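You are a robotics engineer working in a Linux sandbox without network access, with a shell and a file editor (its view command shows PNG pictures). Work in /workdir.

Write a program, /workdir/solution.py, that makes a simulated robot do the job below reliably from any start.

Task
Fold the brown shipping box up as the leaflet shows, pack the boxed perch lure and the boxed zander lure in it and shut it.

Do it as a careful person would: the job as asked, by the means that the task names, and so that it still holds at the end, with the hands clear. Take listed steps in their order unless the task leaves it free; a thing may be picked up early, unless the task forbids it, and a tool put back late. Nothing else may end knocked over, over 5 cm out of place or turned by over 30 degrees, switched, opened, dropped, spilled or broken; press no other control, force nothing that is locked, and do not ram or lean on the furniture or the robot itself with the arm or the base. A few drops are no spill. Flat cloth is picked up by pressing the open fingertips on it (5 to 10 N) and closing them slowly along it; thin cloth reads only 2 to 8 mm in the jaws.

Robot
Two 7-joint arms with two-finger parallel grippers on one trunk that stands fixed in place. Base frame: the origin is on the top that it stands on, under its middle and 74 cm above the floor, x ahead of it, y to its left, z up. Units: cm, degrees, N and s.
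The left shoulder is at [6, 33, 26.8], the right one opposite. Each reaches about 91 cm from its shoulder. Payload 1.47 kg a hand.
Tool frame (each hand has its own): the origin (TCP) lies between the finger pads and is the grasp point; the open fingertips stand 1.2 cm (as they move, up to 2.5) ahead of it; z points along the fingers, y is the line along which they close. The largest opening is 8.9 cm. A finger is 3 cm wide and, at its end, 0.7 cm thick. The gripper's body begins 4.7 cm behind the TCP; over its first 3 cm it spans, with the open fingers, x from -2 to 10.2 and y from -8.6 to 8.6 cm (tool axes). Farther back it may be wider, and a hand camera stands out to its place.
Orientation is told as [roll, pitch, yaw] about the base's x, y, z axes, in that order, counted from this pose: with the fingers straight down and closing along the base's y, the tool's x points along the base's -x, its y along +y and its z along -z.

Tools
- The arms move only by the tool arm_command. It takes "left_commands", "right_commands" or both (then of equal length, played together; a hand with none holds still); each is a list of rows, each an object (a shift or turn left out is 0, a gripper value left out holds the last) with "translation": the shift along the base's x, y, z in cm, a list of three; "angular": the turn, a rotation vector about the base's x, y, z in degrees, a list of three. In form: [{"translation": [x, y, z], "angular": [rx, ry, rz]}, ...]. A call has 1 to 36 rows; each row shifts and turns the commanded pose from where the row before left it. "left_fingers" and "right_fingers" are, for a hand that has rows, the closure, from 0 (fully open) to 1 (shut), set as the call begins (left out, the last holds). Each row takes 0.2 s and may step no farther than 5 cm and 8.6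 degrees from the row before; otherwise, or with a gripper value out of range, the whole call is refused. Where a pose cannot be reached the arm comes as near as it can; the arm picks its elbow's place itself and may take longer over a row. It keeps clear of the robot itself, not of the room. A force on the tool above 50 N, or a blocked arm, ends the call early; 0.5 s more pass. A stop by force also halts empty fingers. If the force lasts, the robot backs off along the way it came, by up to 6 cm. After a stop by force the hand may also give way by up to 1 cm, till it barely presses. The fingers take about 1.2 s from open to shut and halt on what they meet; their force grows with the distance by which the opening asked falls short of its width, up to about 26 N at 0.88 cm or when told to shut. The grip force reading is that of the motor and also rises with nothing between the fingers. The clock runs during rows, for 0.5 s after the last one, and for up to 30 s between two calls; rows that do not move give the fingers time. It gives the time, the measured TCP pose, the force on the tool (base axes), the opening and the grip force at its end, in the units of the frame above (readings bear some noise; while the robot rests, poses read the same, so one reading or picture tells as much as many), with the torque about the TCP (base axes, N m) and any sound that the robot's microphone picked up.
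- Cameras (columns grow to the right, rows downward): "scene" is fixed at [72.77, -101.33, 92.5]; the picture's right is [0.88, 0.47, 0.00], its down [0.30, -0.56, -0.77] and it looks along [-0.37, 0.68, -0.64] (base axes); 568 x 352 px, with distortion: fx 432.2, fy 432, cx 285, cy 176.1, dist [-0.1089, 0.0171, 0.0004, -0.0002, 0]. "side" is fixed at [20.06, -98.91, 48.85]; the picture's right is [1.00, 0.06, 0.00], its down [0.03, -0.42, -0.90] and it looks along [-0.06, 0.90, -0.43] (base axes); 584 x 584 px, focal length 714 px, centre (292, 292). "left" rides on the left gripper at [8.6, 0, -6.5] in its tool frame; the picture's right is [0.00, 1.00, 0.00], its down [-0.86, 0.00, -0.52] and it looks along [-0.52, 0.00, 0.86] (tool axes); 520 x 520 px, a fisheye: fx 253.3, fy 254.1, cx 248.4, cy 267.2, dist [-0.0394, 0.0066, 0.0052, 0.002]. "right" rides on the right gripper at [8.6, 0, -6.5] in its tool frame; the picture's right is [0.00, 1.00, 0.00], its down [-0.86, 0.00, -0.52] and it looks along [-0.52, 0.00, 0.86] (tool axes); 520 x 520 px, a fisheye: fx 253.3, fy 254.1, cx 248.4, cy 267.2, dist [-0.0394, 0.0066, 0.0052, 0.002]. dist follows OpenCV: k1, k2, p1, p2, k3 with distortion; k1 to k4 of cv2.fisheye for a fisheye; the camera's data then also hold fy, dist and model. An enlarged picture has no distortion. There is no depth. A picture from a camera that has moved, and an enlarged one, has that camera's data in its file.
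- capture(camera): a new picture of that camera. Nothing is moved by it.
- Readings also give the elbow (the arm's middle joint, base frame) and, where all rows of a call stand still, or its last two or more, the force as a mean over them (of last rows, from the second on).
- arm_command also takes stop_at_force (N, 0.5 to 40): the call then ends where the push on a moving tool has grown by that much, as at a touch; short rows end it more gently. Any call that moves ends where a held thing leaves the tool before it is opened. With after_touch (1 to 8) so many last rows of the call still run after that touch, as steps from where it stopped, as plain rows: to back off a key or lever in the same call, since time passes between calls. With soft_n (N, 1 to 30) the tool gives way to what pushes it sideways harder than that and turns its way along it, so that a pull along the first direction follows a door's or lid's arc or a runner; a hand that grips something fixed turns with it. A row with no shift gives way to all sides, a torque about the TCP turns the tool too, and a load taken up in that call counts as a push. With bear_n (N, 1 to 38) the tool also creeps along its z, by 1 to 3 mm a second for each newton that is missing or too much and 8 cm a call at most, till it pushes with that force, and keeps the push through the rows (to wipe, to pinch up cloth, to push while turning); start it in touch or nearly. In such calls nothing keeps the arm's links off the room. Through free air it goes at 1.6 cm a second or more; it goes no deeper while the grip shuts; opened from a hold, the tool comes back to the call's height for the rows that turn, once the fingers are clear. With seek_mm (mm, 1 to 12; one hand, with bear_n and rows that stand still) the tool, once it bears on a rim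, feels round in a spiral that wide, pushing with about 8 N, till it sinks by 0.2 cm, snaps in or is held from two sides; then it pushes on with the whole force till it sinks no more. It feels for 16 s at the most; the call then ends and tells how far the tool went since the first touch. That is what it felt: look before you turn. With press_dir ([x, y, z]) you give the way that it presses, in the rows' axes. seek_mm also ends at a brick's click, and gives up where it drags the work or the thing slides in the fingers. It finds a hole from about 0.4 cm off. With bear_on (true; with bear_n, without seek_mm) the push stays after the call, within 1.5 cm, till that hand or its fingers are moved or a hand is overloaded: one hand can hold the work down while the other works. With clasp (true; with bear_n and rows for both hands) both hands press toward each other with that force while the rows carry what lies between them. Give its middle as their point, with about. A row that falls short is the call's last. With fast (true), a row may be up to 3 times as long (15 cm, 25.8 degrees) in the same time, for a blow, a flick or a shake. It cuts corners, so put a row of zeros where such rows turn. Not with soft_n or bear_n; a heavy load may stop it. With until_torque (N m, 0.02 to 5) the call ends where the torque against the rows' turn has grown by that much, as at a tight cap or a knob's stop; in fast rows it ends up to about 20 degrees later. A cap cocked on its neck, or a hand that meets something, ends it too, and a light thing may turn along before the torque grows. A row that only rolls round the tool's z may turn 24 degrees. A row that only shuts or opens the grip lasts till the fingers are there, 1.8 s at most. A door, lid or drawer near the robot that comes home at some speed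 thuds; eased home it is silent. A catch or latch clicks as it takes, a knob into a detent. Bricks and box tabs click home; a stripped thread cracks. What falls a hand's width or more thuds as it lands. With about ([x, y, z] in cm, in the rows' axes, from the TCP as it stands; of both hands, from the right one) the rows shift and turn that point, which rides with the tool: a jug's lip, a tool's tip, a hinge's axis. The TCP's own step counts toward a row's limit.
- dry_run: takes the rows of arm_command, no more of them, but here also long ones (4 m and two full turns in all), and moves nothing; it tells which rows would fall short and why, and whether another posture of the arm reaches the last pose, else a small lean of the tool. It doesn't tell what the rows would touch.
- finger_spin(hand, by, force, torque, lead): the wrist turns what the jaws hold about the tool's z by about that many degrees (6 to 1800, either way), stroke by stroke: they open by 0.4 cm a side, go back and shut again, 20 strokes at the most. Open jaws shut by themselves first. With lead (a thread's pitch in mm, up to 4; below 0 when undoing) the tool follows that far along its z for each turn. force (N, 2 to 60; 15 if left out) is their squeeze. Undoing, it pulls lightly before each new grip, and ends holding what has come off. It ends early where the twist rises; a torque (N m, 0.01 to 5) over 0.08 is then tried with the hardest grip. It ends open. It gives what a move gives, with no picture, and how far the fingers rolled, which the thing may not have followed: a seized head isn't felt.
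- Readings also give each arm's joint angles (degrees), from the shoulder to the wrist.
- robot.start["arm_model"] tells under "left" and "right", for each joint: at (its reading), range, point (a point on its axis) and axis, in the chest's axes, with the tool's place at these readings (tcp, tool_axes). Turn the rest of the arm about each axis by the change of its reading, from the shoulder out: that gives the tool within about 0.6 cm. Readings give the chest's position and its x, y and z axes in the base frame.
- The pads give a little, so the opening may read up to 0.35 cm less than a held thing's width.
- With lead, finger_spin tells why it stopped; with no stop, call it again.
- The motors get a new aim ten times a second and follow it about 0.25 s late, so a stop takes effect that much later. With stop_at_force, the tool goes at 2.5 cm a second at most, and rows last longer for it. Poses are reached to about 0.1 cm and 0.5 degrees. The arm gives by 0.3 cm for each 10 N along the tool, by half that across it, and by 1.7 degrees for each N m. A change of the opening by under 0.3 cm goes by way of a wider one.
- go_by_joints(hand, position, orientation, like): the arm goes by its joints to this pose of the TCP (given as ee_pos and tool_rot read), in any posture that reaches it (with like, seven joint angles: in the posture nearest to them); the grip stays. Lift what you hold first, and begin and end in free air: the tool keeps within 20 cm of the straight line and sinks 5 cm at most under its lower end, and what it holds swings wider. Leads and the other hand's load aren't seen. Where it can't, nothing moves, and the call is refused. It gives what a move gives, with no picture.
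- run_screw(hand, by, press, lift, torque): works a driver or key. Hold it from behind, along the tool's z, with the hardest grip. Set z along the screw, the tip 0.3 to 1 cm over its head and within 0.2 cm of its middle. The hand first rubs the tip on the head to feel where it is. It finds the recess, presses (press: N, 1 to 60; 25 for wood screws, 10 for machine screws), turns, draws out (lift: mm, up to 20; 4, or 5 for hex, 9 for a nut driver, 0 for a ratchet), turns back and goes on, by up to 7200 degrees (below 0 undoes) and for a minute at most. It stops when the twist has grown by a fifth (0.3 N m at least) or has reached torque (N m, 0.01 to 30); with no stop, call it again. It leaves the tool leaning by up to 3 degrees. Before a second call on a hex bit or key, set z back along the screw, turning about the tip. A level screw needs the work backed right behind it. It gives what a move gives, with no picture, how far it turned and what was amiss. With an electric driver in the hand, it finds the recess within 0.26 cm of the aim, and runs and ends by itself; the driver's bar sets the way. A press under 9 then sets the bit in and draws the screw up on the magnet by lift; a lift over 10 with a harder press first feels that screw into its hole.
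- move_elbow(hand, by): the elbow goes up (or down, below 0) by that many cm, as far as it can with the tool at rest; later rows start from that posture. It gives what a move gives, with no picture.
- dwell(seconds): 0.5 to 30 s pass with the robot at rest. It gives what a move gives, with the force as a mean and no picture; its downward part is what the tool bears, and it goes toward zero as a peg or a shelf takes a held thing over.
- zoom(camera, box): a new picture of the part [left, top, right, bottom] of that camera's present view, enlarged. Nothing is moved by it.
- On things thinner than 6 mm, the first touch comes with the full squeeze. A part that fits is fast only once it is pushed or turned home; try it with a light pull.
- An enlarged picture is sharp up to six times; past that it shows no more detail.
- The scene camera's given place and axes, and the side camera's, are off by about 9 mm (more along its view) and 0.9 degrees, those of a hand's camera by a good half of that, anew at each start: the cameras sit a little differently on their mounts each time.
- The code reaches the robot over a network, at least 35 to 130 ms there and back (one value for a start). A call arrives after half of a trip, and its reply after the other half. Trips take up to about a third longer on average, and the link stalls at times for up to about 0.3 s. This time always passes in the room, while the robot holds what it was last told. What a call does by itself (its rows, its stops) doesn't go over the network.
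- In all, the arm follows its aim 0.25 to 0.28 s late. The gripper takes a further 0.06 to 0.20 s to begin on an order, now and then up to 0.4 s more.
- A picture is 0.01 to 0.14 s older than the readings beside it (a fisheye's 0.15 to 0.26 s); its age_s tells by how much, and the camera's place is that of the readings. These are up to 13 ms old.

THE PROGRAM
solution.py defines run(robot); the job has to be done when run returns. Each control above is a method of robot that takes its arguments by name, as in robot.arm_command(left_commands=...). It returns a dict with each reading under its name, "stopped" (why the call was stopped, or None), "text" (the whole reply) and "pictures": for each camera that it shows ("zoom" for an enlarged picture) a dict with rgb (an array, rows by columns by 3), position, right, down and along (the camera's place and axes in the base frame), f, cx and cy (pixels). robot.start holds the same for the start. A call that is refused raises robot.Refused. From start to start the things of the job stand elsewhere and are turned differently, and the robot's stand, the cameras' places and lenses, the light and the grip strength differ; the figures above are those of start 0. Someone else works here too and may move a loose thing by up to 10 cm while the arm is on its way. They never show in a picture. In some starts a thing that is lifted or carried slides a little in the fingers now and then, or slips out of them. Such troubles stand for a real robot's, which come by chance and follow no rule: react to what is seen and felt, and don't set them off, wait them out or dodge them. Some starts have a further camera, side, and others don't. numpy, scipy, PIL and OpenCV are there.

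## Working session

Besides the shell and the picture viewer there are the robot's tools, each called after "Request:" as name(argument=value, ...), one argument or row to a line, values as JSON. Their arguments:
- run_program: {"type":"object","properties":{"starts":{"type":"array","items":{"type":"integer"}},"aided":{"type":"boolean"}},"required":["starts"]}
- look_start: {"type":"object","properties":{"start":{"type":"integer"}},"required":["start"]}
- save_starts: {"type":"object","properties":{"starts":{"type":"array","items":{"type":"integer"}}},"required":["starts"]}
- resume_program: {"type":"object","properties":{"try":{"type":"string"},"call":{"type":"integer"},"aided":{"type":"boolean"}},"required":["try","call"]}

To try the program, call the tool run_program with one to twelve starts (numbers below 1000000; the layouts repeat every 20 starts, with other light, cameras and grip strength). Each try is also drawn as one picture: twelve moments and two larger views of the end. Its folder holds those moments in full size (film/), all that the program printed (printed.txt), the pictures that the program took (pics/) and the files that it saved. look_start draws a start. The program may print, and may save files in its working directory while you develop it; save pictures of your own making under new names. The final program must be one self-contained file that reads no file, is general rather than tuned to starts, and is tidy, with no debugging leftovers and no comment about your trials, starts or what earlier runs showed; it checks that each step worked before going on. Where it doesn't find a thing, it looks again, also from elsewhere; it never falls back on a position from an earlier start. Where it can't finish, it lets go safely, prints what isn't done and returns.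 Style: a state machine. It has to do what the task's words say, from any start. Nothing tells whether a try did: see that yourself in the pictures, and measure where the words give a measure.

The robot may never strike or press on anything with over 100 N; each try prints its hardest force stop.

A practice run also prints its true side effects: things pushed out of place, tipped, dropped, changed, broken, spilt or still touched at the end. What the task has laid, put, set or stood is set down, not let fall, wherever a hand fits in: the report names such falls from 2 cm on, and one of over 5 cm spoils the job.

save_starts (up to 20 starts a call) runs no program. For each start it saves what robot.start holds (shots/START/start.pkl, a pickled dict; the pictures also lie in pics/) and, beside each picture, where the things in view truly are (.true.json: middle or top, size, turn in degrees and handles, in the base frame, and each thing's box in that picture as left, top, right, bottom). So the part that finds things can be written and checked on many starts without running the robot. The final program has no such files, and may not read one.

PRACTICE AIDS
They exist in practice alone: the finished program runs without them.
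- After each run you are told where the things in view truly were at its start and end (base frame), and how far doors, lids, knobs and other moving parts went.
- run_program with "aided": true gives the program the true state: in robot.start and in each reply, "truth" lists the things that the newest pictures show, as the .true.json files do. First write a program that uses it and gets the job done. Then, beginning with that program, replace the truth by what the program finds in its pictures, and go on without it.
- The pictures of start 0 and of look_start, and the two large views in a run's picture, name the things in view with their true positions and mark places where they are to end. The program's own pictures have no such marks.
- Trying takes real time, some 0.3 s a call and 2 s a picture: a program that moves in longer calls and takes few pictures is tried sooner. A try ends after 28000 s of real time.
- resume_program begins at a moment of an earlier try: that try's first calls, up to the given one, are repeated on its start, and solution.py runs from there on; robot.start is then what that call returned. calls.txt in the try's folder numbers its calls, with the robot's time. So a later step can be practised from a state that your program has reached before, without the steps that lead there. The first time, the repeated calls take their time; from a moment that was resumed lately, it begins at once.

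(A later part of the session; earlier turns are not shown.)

```bash
cd /workdir; wc -l dev/src/*.py; ls; ls dev
```

```text
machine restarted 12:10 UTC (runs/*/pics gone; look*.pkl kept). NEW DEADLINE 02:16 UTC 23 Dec
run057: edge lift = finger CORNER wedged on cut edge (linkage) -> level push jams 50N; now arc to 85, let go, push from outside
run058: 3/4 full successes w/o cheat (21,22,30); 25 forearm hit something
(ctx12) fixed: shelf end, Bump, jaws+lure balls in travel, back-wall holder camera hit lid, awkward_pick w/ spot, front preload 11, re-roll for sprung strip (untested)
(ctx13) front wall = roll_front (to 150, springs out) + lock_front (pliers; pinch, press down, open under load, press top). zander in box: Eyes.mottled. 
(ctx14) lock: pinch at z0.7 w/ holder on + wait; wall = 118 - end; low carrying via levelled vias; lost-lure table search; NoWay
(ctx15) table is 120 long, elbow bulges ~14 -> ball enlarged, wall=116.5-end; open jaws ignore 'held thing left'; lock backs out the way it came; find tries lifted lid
   152 dev/src/a_geometry.py
   266 dev/src/b_arm.py
   101 dev/src/c_room.py
   123 dev/src/d_things.py
   342 dev/src/e_sight.py
    61 dev/src/f_survey.py
   365 dev/src/g_recipes.py
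   315 dev/src/h_planner.py
   409 dev/src/i_job.py
  2134 total
__pycache__
dev
pics
runs
shots
solution.py
start0
tmp
build.sh
dry.py
e1.py
e10.py
e11.py
e12.py
e13.py
e14.py
e15.py
e16.py
e17.py
e18.py
e19.py
e2.py
e20.py
e21.py
e22.py
e23.py
e24.py
e25.py
e26.py
e3.py
e4.py
e5.py
e6.py
e7.py
e8.py
e9.py
ed.py
f1.py
f2.py
f3.py
f4.py
f5.py
f6.py
fake.py
g1.py
g2.py
g3.py
hook.py
ik.py
k1.py
kin.py
lay.py
lg.sh
lib.py
looks.py
mk.sh
mkonly.sh
mkroom.py
offline.py
p1.py
p10.py
p11.py
p12.py
p13.py
p14.py
p15.py
p2.py
p3.py
p4.py
p5.py
p6.py
p7.py
p8.py
p9.py
q1.py
q2.py
r1.py
r2.py
r3.py
r4.py
rebuild.py
s1.py
sim.py
sm.sh
src
survey.py
t1.py
t2.py
t3.py
t_.py
v1.py
v10.py
v11.py
v2.py
v3.py
v4.py
v5.py
v6.py
v7.py
v8.py
v9.py
vis0.py
w1.py
w10.py
w11.py
w2.py
w3.py
w4.py
w5.py
w6.py
w7.py
w8.py
w9.py
x1.py
x2.py
x3.py
x4.py
x5.py
xh.py
```

```bash
cd /workdir/dev/src; cat a_geometry.py b_arm.py
```

```text
"""Folds the brown shipping box, packs the perch and the zander lure and shuts the lid.

Lengths are in cm, angles in degrees, forces in N; a pose is a 4 x 4 matrix.
The box's own axes: x to its right side, y to its back wall, z up, from the middle of its floor.
"""
import itertools
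import math
import re
from collections import Counter
from contextlib import suppress
from dataclasses import dataclass, field, replace
from functools import cache, partial

import cv2
import numpy as np
from scipy import ndimage, sparse
from scipy.sparse.csgraph import dijkstra
from scipy.spatial import cKDTree
from scipy.spatial.transform import Rotation

X, Y, Z = np.eye(3)


class Setback(Exception):
    """A step did not go as planned; the job looks again and carries on from what it sees."""
    hands = ()


class OutOfReach(Setback):
    """The robot would not take one of these hands where it was sent."""
    problem = 'cannot go there'

    def __init__(self, hands):
        super().__init__(f'the {" or ".join(hands)} arm {self.problem}')
        self.hands = list(hands)


class Bump(OutOfReach):
    """An arm ran into something on its way."""
    problem = 'ran into something'


class NoWay(OutOfReach):
    """No way was found on which an arm keeps clear of everything."""
    problem = 'has no free way'


class Stuck(Exception):
    """The job cannot be finished."""


# ---------------------------------------------------------------- geometry

def vec(*values):
    return np.array(values, float)


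def dot(a, b):
    return np.einsum('...i,...i', a, b)


def length(a):
    return np.sqrt(dot(a, a))


def unit(a):
    return a / (length(a)[..., None] + 1e-12)


def cos_sin(angle):
    return np.cos(np.radians(angle)), np.sin(np.radians(angle))


def wrap(angle):
    return (angle + 180) % 360 - 180


def shift(offset):
    pose = np.tile(np.eye(4), np.shape(offset)[:-1] + (1, 1))
    pose[..., :3, 3] = offset
    return pose


def turn(axis, angle, about=None):
    """The turn(s) by `angle` round a unit axis through `about`."""
    c, s = (np.asarray(v)[..., None, None] for v in cos_sin(angle))
    k = np.zeros((4, 4))
    k[:3, :3] = np.cross(np.eye(3), axis)
    pose = np.eye(4) + s * k + (1 - c) * (k @ k)
    return pose if about is None else shift(about) @ pose @ shift(-about)


def placed(place):
    """The pose(s) of something that lies on the table at (x, y, yaw)."""
    place = np.asarray(place, float)
    return shift(place * (1, 1, 0)) @ turn(Z, place[..., 2])


def apply(pose, points):
    return points @ np.swapaxes(pose[..., :3, :3], -1, -2) + pose[..., None, :3, 3]


def position(pose):
    return pose[..., :3, 3]


def motion(start, end):
    """The shift and the rotation vector that lead from one pose to another."""
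    spin = Rotation.from_matrix(end[..., :3, :3] @ np.swapaxes(start[..., :3, :3], -1, -2))
    return position(end) - position(start), spin.as_rotvec(degrees=True)


def moved(pose, offset, spin):
    result = shift(position(pose) + offset)
    result[..., :3, :3] = Rotation.from_rotvec(spin, degrees=True).as_matrix() @ pose[..., :3, :3]
    return result


def strides(start, end, step, angle):
    """How many moves of at most `step` and `angle` it takes from some poses to others."""
    offset, spin = motion(start, end)
    return max(1, math.ceil(max(length(offset).max() / step, length(spin).max() / angle) - 1e-6))


def filled_in(way, step, angle):
    result = [way[0]]
    for start, end in zip(way, way[1:]):
        (offset, spin), n = motion(start, end), strides(start, end, step, angle)
        result += [moved(start, offset * i / n, spin * i / n) for i in range(1, n + 1)]
    return np.array(result)


def thinned(way, step, angle):
    result = [way[0]]
    for poses in way[1:-1]:
        if strides(result[-1], poses, step, angle) > 1:
            result.append(poses)
    return np.array(result + [way[-1]])


def side_by_side(ways):
    """Several ways as one list of moments; a way that is shorter stays at its end."""
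    return [np.array([way[min(i, len(way) - 1)] for way in ways]) for i in range(max(map(len, ways)))]


def block(xs, ys, zs):
    return vec(*itertools.product(xs, ys, zs))


def segment_distance(points, start, end):
    along = np.clip(dot(points - start, end - start) / dot(end - start, end - start), 0, 1)
    return length(points - start - along[..., None] * (end - start))
# ---------------------------------------------------------------- the robot's shape and reach

SIDE = {'left': 1, 'right': -1}
OTHER = {'left': 'right', 'right': 'left'}
SHOULDER = {hand: vec(6, 33 * side, 26.8) for hand, side in SIDE.items()}
LINKS = vec((0, 0, 0), (0, 0, 29.3), (5.25, 0, 0), (-7.75, 0, 34.25), (0, 0, 0), (-7.6, 0, 9.7), (0, 0, 15))
LOWEST_JOINTS = vec(-170, -110, -170, 55, -170, -90, -170)
HIGHEST_JOINTS = vec(170, 110, 170, 166, 170, 150, 170)
FINGERS_DOWN = np.diag([-1., 1, -1, 1])
WIDEST = 8.9
PAD = 1.55

# Balls that cover the left arm, whose mirror image is the right: (frame, x, y, z, radius).
# Frames 0 to 6 ride on the joints, 7 is the tool.
BALLS = vec((1, 0, 0, 0, 6.5), (1, 0, -8, 0, 5.2), (1, 0, -8, 10, 4.8), (1, 0, 0, 14, 5.8), (1, 0, 0, 26, 5.5),
            (3, 0, 7.8, 0, 6), (3, 0, -0.5, 0, 5.2), (3, -6.5, 6.5, 8, 4.6), (3, -7.7, 0, 13, 5.5),
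            (4, 0, 0, -11, 5.5), (4, 0, 3, 0, 4.5), (4, 0, -3, 0, 4.5), (5, -7.6, 0, 0, 4.5), (5, -7.6, 0, 6, 4.2),
            (7, 0, 0, -15, 4), (7, 0, 2, -11, 3.4), (7, 0, -2, -11, 3.4), (7, 0, 3, -6, 2.8), (7, 0, -3, -6, 2.8),
            (7, -4.4, 0, -10.1, 2.2), (7, 9.2, 0, -8.3, 2.4), (7, 0, 0, -2.5, 2.2), (7, 0, 0, 0.8, 1.7))
BALL_FRAME, RADIUS = BALLS[:, 0].astype(int), BALLS[:, 4]
UPPER_ARM, LOWER_ARM, WRIST_AND_HAND, HAND = slice(0, 5), slice(5, None), slice(10, None), slice(14, None)

# The parts of the robot that never move: (one end, other end, radius).
STAND = [(vec(0, 0, -5), vec(0, 0, 4), 5), (vec(-10, 0, 10), vec(5, 0, 10), 3.2), (vec(0, 0, 10), vec(0, 0, 120), 2),
         (vec(6, 33, -5), vec(6, 33, 18), 6), (vec(6, -33, -5), vec(6, -33, 18), 6)]


def tip_ahead(opening):
    """How far the fingertips stand ahead of the TCP, from the fingers' linkage."""
    angle = math.acos((opening / 2 - 0.9) / 5.5) - math.atan2(4.204, 3.547)
    return 3.547 * math.sin(angle) + 4.204 * math.cos(angle) - 2.99


def finger(point, out, lean=0, corner=0, tilt=0, opening=0):
    """The tool pose with the fingertips at `point` and the camera toward `out`.

    The hand leans toward `out` by `lean` and is tilted round `out` by `tilt`, which leaves the lower tip at that height;
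    `corner` picks the pad's edge that is at the point: -1 away from the camera, 1 toward it.
    """
    pose = np.eye(4)
    pose[:3, :3] = np.column_stack([out, np.cross(-Z, out), -Z])
    tip = vec(corner * PAD, 0, tip_ahead(opening))
    rise = (opening / 2 + 0.68) * abs(cos_sin(tilt)[1])
    return shift(point + rise * Z) @ turn(out, tilt) @ turn(np.cross(Z, out), lean) @ pose @ shift(-tip)


def arm_frames(hand, joints):
    pose, frames = shift(SHOULDER[hand]), []
    for j, link in enumerate(LINKS):
        pose = pose @ turn(Y if j % 2 else -SIDE[hand] * Z, joints[..., j])
        frames.append(pose)
        pose = pose @ shift(link)
    return np.stack(frames + [pose @ turn(Z, 180)], -3)


def tool_pose(hand, joints):
    return arm_frames(hand, joints)[..., 7, :, :]


def arm_balls(hand, joints):
    frames = arm_frames(hand, joints)[..., BALL_FRAME, :3, :]
    return dot(frames[..., :3], BALLS[:, None, 1:4] * (1, SIDE[hand], 1)) + frames[..., 3]


def jaw_balls(tool, opening):
    """The middles of balls of radius 2 that cover the open fingers and their knuckles."""
    return apply(tool, vec(*[(0, side * (opening / 2 + out), z) for side in (1, -1) for out, z in ((0, -0.5), (2.5, -4.5))]))


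def joints_for(hand, pose, swivel, wrist, shoulder=-1):
    """The joints for a tool pose, with the elbow swung inboard by `swivel`.

    `wrist` and `shoulder` (1 or -1) pick among the ways to bend these joints; wrist -1 reaches nearer.
    """
    tool_x, tool_z = pose[..., :3, 0], pose[..., :3, 2]
    swivel, wrist, shoulder = (np.asarray(value)[..., None] for value in (swivel, wrist, shoulder))
    flange = position(pose) - 24.7 * tool_z - SHOULDER[hand]
    centre = flange - wrist * 7.6 * unit(flange * (1, 1, 0))
    upper, fore = 29.77, 35.12
    c, s = cos_sin(swivel * SIDE[hand])
    for _ in range(7):
        bend = np.arccos(np.clip((dot(centre, centre) - upper ** 2 - fore ** 2) / (2 * upper * fore), -1, 1))
        elbow = bend + math.radians(22.91)
        rise = (math.radians(10.16) + np.arctan2(fore * np.sin(bend), upper + fore * np.cos(bend)))[..., None]
        line = unit(centre)
        level = unit(np.cross(Z, line))
        y4 = c * level + s * np.cross(line, level)
        up = np.cross(line, y4)
        z5 = line * np.cos(rise - elbow[..., None]) + up * np.sin(rise - elbow[..., None])
        y6 = wrist * unit(np.cross(z5, tool_z))
        x6 = np.cross(y6, tool_z)
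        before, centre = centre, flange + 7.6 * x6
    z3 = line * np.cos(rise) + up * np.sin(rise)
    y2 = shoulder * unit(np.cross(Z, z3))
    sign = -SIDE[hand]
    joints = np.degrees(np.stack([
        sign * np.arctan2(-y2[..., 0], y2[..., 1]), shoulder[..., 0] * np.arccos(np.clip(z3[..., 2], -1, 1)),
        sign * np.arctan2(-dot(y4, np.cross(y2, z3)), dot(y4, y2)), elbow,
        sign * np.arctan2(-dot(y6, np.cross(y4, z5)), dot(y6, y4)), wrist[..., 0] * np.arccos(np.clip(dot(z5, tool_z), -1, 1)),
        sign * np.arctan2(-dot(tool_x, y6), -dot(tool_x, x6))], -1))
    return np.where(length(centre - before)[..., None] < 0.5, joints, 180.)


def postures(hand, pose):
    joints = joints_for(hand, pose, *block((0, 12, 24, 36, 50, 65), (1, -1), (1, -1)).T)
    return joints[joint_room(joints) > 0]


def follow(hand, joints, poses):
    """The joints along the tool's way when the arm turns them as little as it can, for several first postures."""
    way = []
    for n, pose in enumerate(poses):
        for _ in range(0 if n and np.allclose(pose, poses[n - 1]) else 3):
            frames = arm_frames(hand, joints)
            offset, spin = motion(frames[:, 7], pose)
            axes = np.stack([frames[:, j, :3, 1] if j % 2 else -SIDE[hand] * frames[:, j, :3, 2] for j in range(7)], 1)
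            effect = np.concatenate([np.cross(axes, position(frames[:, 7:]) - position(frames[:, :7])), 20 * axes], 2)
            error = np.concatenate([offset, 20 * np.radians(spin)], 1)[..., None]
            change = effect @ np.linalg.solve(effect.transpose(0, 2, 1) @ effect + 0.5 * np.eye(6), error)
            joints = joints + np.degrees(change[..., 0])
        way.append(np.where(length(error[..., 0])[:, None] < 0.6, joints, 180.))
    return np.stack(way, 1)


def levelled(hand, height, joints):
    """The postures near these that have the fingers pointing down, with the TCP at that height."""
    for _ in range(3):
        tool = tool_pose(hand, joints)
        offset, spin = np.clip(height - tool[:, 2, 3:], -12, 12) * Z, np.degrees(np.cross(tool[:, :3, 2], -Z))
        joints = follow(hand, joints, [moved(tool, offset, spin)])[:, 0]
    return joints


def stays_level(hand, starts, ends):
    """For each start, whether the hand can carry a load from there to one of the ends; the robot will not tip a load."""
    pointing = tool_pose(hand, np.linspace(starts[:, None], np.reshape(ends, (1, -1, 7)), 7))[..., 2, 2]
    return (pointing < np.maximum(pointing[0], pointing[-1]) + 0.08).all(0).any(-1)


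def joint_room(joints):
    """The room to the nearest joint limit; 3 degrees count as much as 1 cm."""
    return np.minimum(joints - LOWEST_JOINTS, HIGHEST_JOINTS - joints).min(-1) / 3


def steadiness(joints):
    """The room to a stretched wrist or shoulder, where the arm follows a way badly."""
    return np.minimum(np.abs(joints[..., 5]) - 10, np.hypot(joints[..., 1], np.abs(joints[..., 2]) - 90) - 21) / 3


def ball_gaps(balls, others, mine=slice(None), theirs=slice(None)):
    a, b = balls[..., mine, :], others[..., theirs, :]
    squares = dot(a, a)[..., :, None] + dot(b, b)[..., None, :] - 2 * a @ np.swapaxes(b, -1, -2)
    return np.sqrt(np.abs(squares)) - RADIUS[mine, None] - RADIUS[theirs]


def stand_distance(points):
    return np.min([segment_distance(points, start, end) - radius for start, end, radius in STAND], 0)


def own_room(balls):
    """How clear an arm is of the robot's stand and of itself."""
    stand = (stand_distance(balls[..., LOWER_ARM, :]) - RADIUS[LOWER_ARM]).min(-1)
    return np.minimum(stand, ball_gaps(balls, balls, WRIST_AND_HAND, UPPER_ARM).min((-1, -2))) - 1


def mutual_room(balls, others, together):
    """How clear the arms are of each other. Hands that work `together` have ways laid out to miss each other."""
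    gaps = ball_gaps(balls, others) - 1.5
    if together:
        gaps[..., HAND.start - 2:, HAND.start - 2:] = np.inf
    return gaps.min((-1, -2))


# ---------------------------------------------------------------- driving the robot

class Hands:
    """Sends moves as poses and keeps the latest readings."""

    def __init__(self, robot):
        self.robot = robot
        self.reading = robot.start
        self.heard = ''
        self.shut = dict.fromkeys(SIDE, False)
        self.aim = {hand: self.pose(hand) for hand in SIDE}

    def pose(self, hand):
        pose = shift(vec(*self.reading[hand + '_ee_pos']))
        pose[:3, :3] = Rotation.from_euler('xyz', self.reading[hand + '_tool_rot'], degrees=True).as_matrix()
        return pose @ FINGERS_DOWN

    def joints(self, hand):
        return vec(*self.reading[hand + '_joint angles'])

    def force(self, hand):
        return vec(*self.reading[hand + '_force'])

    def opening(self, hand):
        return float(np.clip(self.reading[hand + '_opening'], 0, WIDEST))

    def call(self, tool, **arguments):
        try:
            reply = getattr(self.robot, tool)(**arguments)
        except self.robot.Refused as refusal:
            if 'hand' in arguments:
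                raise OutOfReach([arguments['hand']]) from None
            raise Setback(f'{tool} was refused: {refusal}') from None
        if 'left_ee_pos' in reply:
            self.reading = reply
        self.heard += str(reply.get('heard') or '')
        return reply

    @staticmethod
    def rows(way):
        return [{'translation': offset.tolist(), 'angular': spin.tolist()} for offset, spin in zip(*motion(way[:-1], way[1:]))]

    def check_reach(self, ways):
        """Asks the robot whether the hands can go these ways."""
        some = {hand: way[np.linspace(0, len(way) - 1, min(len(way), 36)).astype(int)] for hand, way in ways.items()}
        reply = self.call('dry_run', **{hand + '_commands': self.rows(np.array([self.aim[hand], *way])) for hand, way in some.items()})
        short = [hand for hand in ways if f'{hand} hand would fall short' in reply['text']]
        if short:
            raise OutOfReach(short)

    def move(self, ways, step=3., angle=8., opening=None, rest=0, **options):
        """Plays the hands' lists of poses together. Returns whether a touch that was asked for ended it."""
        moments = filled_in(side_by_side([[self.aim[hand], *way] for hand, way in ways.items()]), step, angle)
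        rows = {hand: self.rows(way) + [{'translation': [0, 0, 0]}] * rest for hand, way in zip(ways, moments.swapaxes(0, 1))}
        fingers = {hand + '_fingers': 1 - width / WIDEST for hand, width in (opening or {}).items()}
        self.shut.update({hand: width == 0 for hand, width in (opening or {}).items()})
        for first in range(0, max(map(len, rows.values())), 36):
            commands = {hand + '_commands': listed[first:first + 36] for hand, listed in rows.items()}
            reply = self.call('arm_command', **commands, **(fingers if first == 0 else {}), **options)
            short = 'out of reach' in reply['text']
            if short or reply['stopped']:
                self.aim.update({hand: self.pose(hand) for hand in ways})
                if short:
                    raise OutOfReach(ways)
                lost = re.search(r'row (\d+) \((\w+) hand\): the held thing left', reply['stopped'])
                if lost and not self.shut[lost[2]]:
                    # Open jaws hold nothing; card has only brushed both pads.
                    remaining = moments[min(first + int(lost[1]), len(moments) - 1):].swapaxes(0, 1)
                    return self.move(dict(zip(ways, remaining)), step, angle, rest=rest, **options)
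                if 'stop_at_force' not in options or 'blocked' in reply['stopped']:
                    raise Setback(reply['stopped'])
                return True
        self.aim.update({hand: self.pose(hand) if 'bear_n' in options else way[-1] for hand, way in ways.items()})
        return False

    def open(self, widths):
        """Sets the fingers of the hands that are not that wide open already."""
        widths = {hand: width for hand, width in widths.items() if abs(width - self.opening(hand)) > 0.3}
        if widths:
            self.move({hand: [self.aim[hand]] for hand in widths}, opening=widths, rest=4)

    def jump(self, hand, joints, pose=None):
        """Goes straight by the joints; gives the reason if it is stopped."""
        pose = tool_pose(hand, joints) if pose is None else pose
        angles = Rotation.from_matrix((pose @ FINGERS_DOWN)[:3, :3]).as_euler('xyz', degrees=True)
        reply = self.call('go_by_joints', hand=hand, position=position(pose).tolist(),
                          orientation=angles.tolist(), like=joints.tolist())
        self.aim[hand] = self.pose(hand) if reply['stopped'] else pose
        return reply['stopped']

    def wait(self, seconds):
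        self.call('dwell', seconds=seconds)
        self.aim.update({hand: self.pose(hand) for hand in SIDE if length(self.force(hand)) < 2.5})
```

```bash
cd /workdir/dev/src; cat c_room.py
```

```text
# ---------------------------------------------------------------- the room and ways through it

MAP_CORNER, MAP_SHAPE = vec(-45, -90), (125, 181)
MAP = np.stack([*np.indices(MAP_SHAPE) + MAP_CORNER[:, None, None], np.zeros(MAP_SHAPE)], -1)
TALL, LOW = 28, 3


def signed_distance(inside):
    """For each map cell, how far it lies outside the marked cells."""
    if not inside.any():
        return np.full(MAP_SHAPE, 100.)
    return np.where(inside, 0.5 - ndimage.distance_transform_edt(inside), ndimage.distance_transform_edt(~inside) - 0.5)


def cells_at(points):
    cells = np.zeros(MAP_SHAPE, bool)
    cells[tuple(np.clip(np.round(points[:, :2] - MAP_CORNER), 0, np.subtract(MAP_SHAPE, 1)).astype(int).T)] = True
    return cells


def on_map(values, points):
    cells = np.moveaxis(points[..., :2] - MAP_CORNER, -1, 0)
    return ndimage.map_coordinates(values, cells.reshape(2, -1), order=1, mode='nearest').reshape(cells.shape[1:])


class Room:
    """Distances to the table's edge, walls and shelves, the tall, leaning leaflet, the low board with the lures, and the box."""

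    def __init__(self, hands):
        self.off_table = np.full(MAP_SHAPE, -100.)
        self.tall, self.low = signed_distance(MAP[..., 0] > 49), np.full(MAP_SHAPE, 100.)
        self.leaning, self.box = np.zeros(3), None
        self.span = [max(47, np.max(side * arm_balls(hand, hands.joints(hand))[1:, 1] + RADIUS[1:] - 1)) for hand, side in SIDE.items()]
        self.enclose(*self.span, MAP[..., 0] > 65)

    def enclose(self, left, right, blocked):
        x, y = MAP[..., 0], MAP[..., 1]
        self.walls = signed_distance((y > left) | (y < -right) | (x < -23) | blocked)

    def enter(self, box):
        self.box = box and cKDTree(apply(box.pose, box.shape.surface(box.angles, 1.5)[0]))

    def to_box(self, points):
        return self.box.query(points)[0] if self.box else np.full(points.shape[:-1], 100.)

    def distance(self, points, picking=False):
        """How far each point is from what stands in the room; those that are `picking` may come near the board."""
        z = points[..., 2]
        tall = np.maximum(on_map(self.tall, points - z[..., None] * self.leaning), z - TALL) - 1.5
        low = np.where(picking, np.inf, np.maximum(on_map(self.low, points), z - LOW) - 0.7)
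        return np.min([on_map(self.walls, points), tall, low], 0)


def straight_enough(hand, start, end):
    """Whether the robot takes this move by the joints as it is, without a way round of its own."""
    way = position(tool_pose(hand, np.linspace(start, end, 12)))
    return segment_distance(way, way[0], way[-1] + 1e-3).max() < 15 and way[:, 2].min() > min(way[[0, -1], 2]) - 3.5


def route(start, goal, clearance, adjusted=np.asarray):
    """Joint waypoints from start to goal that keep clear, by two points on the way at most; None if there are none."""
    lacking = np.minimum(clearance(np.array([start, goal])), 0)

    def free(starts, ends):
        (starts, ends), live = np.broadcast_arrays(starts, ends), np.arange(max(len(starts), len(ends)))
        for steps in (1, 5, 30):
            joints = starts[live] + np.linspace(1, 0, steps, endpoint=False)[:, None, None] * (ends - starts)[live]
            nearness = np.clip(1.3 - length(joints[..., None, :] - (start, goal)) / 40, 0, 1)
            live = live[(clearance(joints) > nearness @ lacking - 0.3).all((0, 2))] if len(live) else live
        return live

    if len(free(start[None], goal[None])):
        return [goal]
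    random = np.random.default_rng(0)
    for spread in (8, 16, 25, 35, 50):
        progress = np.repeat(np.clip(random.uniform(-0.15, 1.15, (300, 2)), 0, 1), (4, 3), 1)
        vias = adjusted(start + progress * (goal - start) + random.normal(0, spread, (300, 7)))
        a, b = (vias[part.ravel()] for part in np.meshgrid(free(start[None], vias), free(goal[None], vias)))
        shortest = np.argsort(length(a - start) + length(b - a) + length(goal - b) + 40 * (a != b).any(1))[:200]
        for n in shortest[free(a[shortest], b[shortest])]:
            return [a[n], b[n], goal][int(np.array_equal(a[n], b[n])):]
    return None


def travel(hands, hand, waypoints, pose):
    """Takes an arm through the waypoints, as long as it takes their postures; one that runs into something backs off."""
    legs = [hands.joints(hand), *waypoints]
    while len(legs) > 1:
        if not straight_enough(hand, legs[0], legs[1]):
            legs.insert(1, (legs[0] + legs[1]) / 2)
            continue
        start = legs.pop(0)
        stopped = hands.jump(hand, legs[0], pose if len(legs) == 1 else None)
        if stopped and ('blocked' in stopped or 'force' in stopped):
            with suppress(OutOfReach):
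                hands.jump(hand, start)
            raise Bump([hand])
        if stopped:
            raise Setback(stopped)
        if length(arm_balls(hand, hands.joints(hand)) - arm_balls(hand, legs[0])).max() > 7:
            raise OutOfReach([hand])
```

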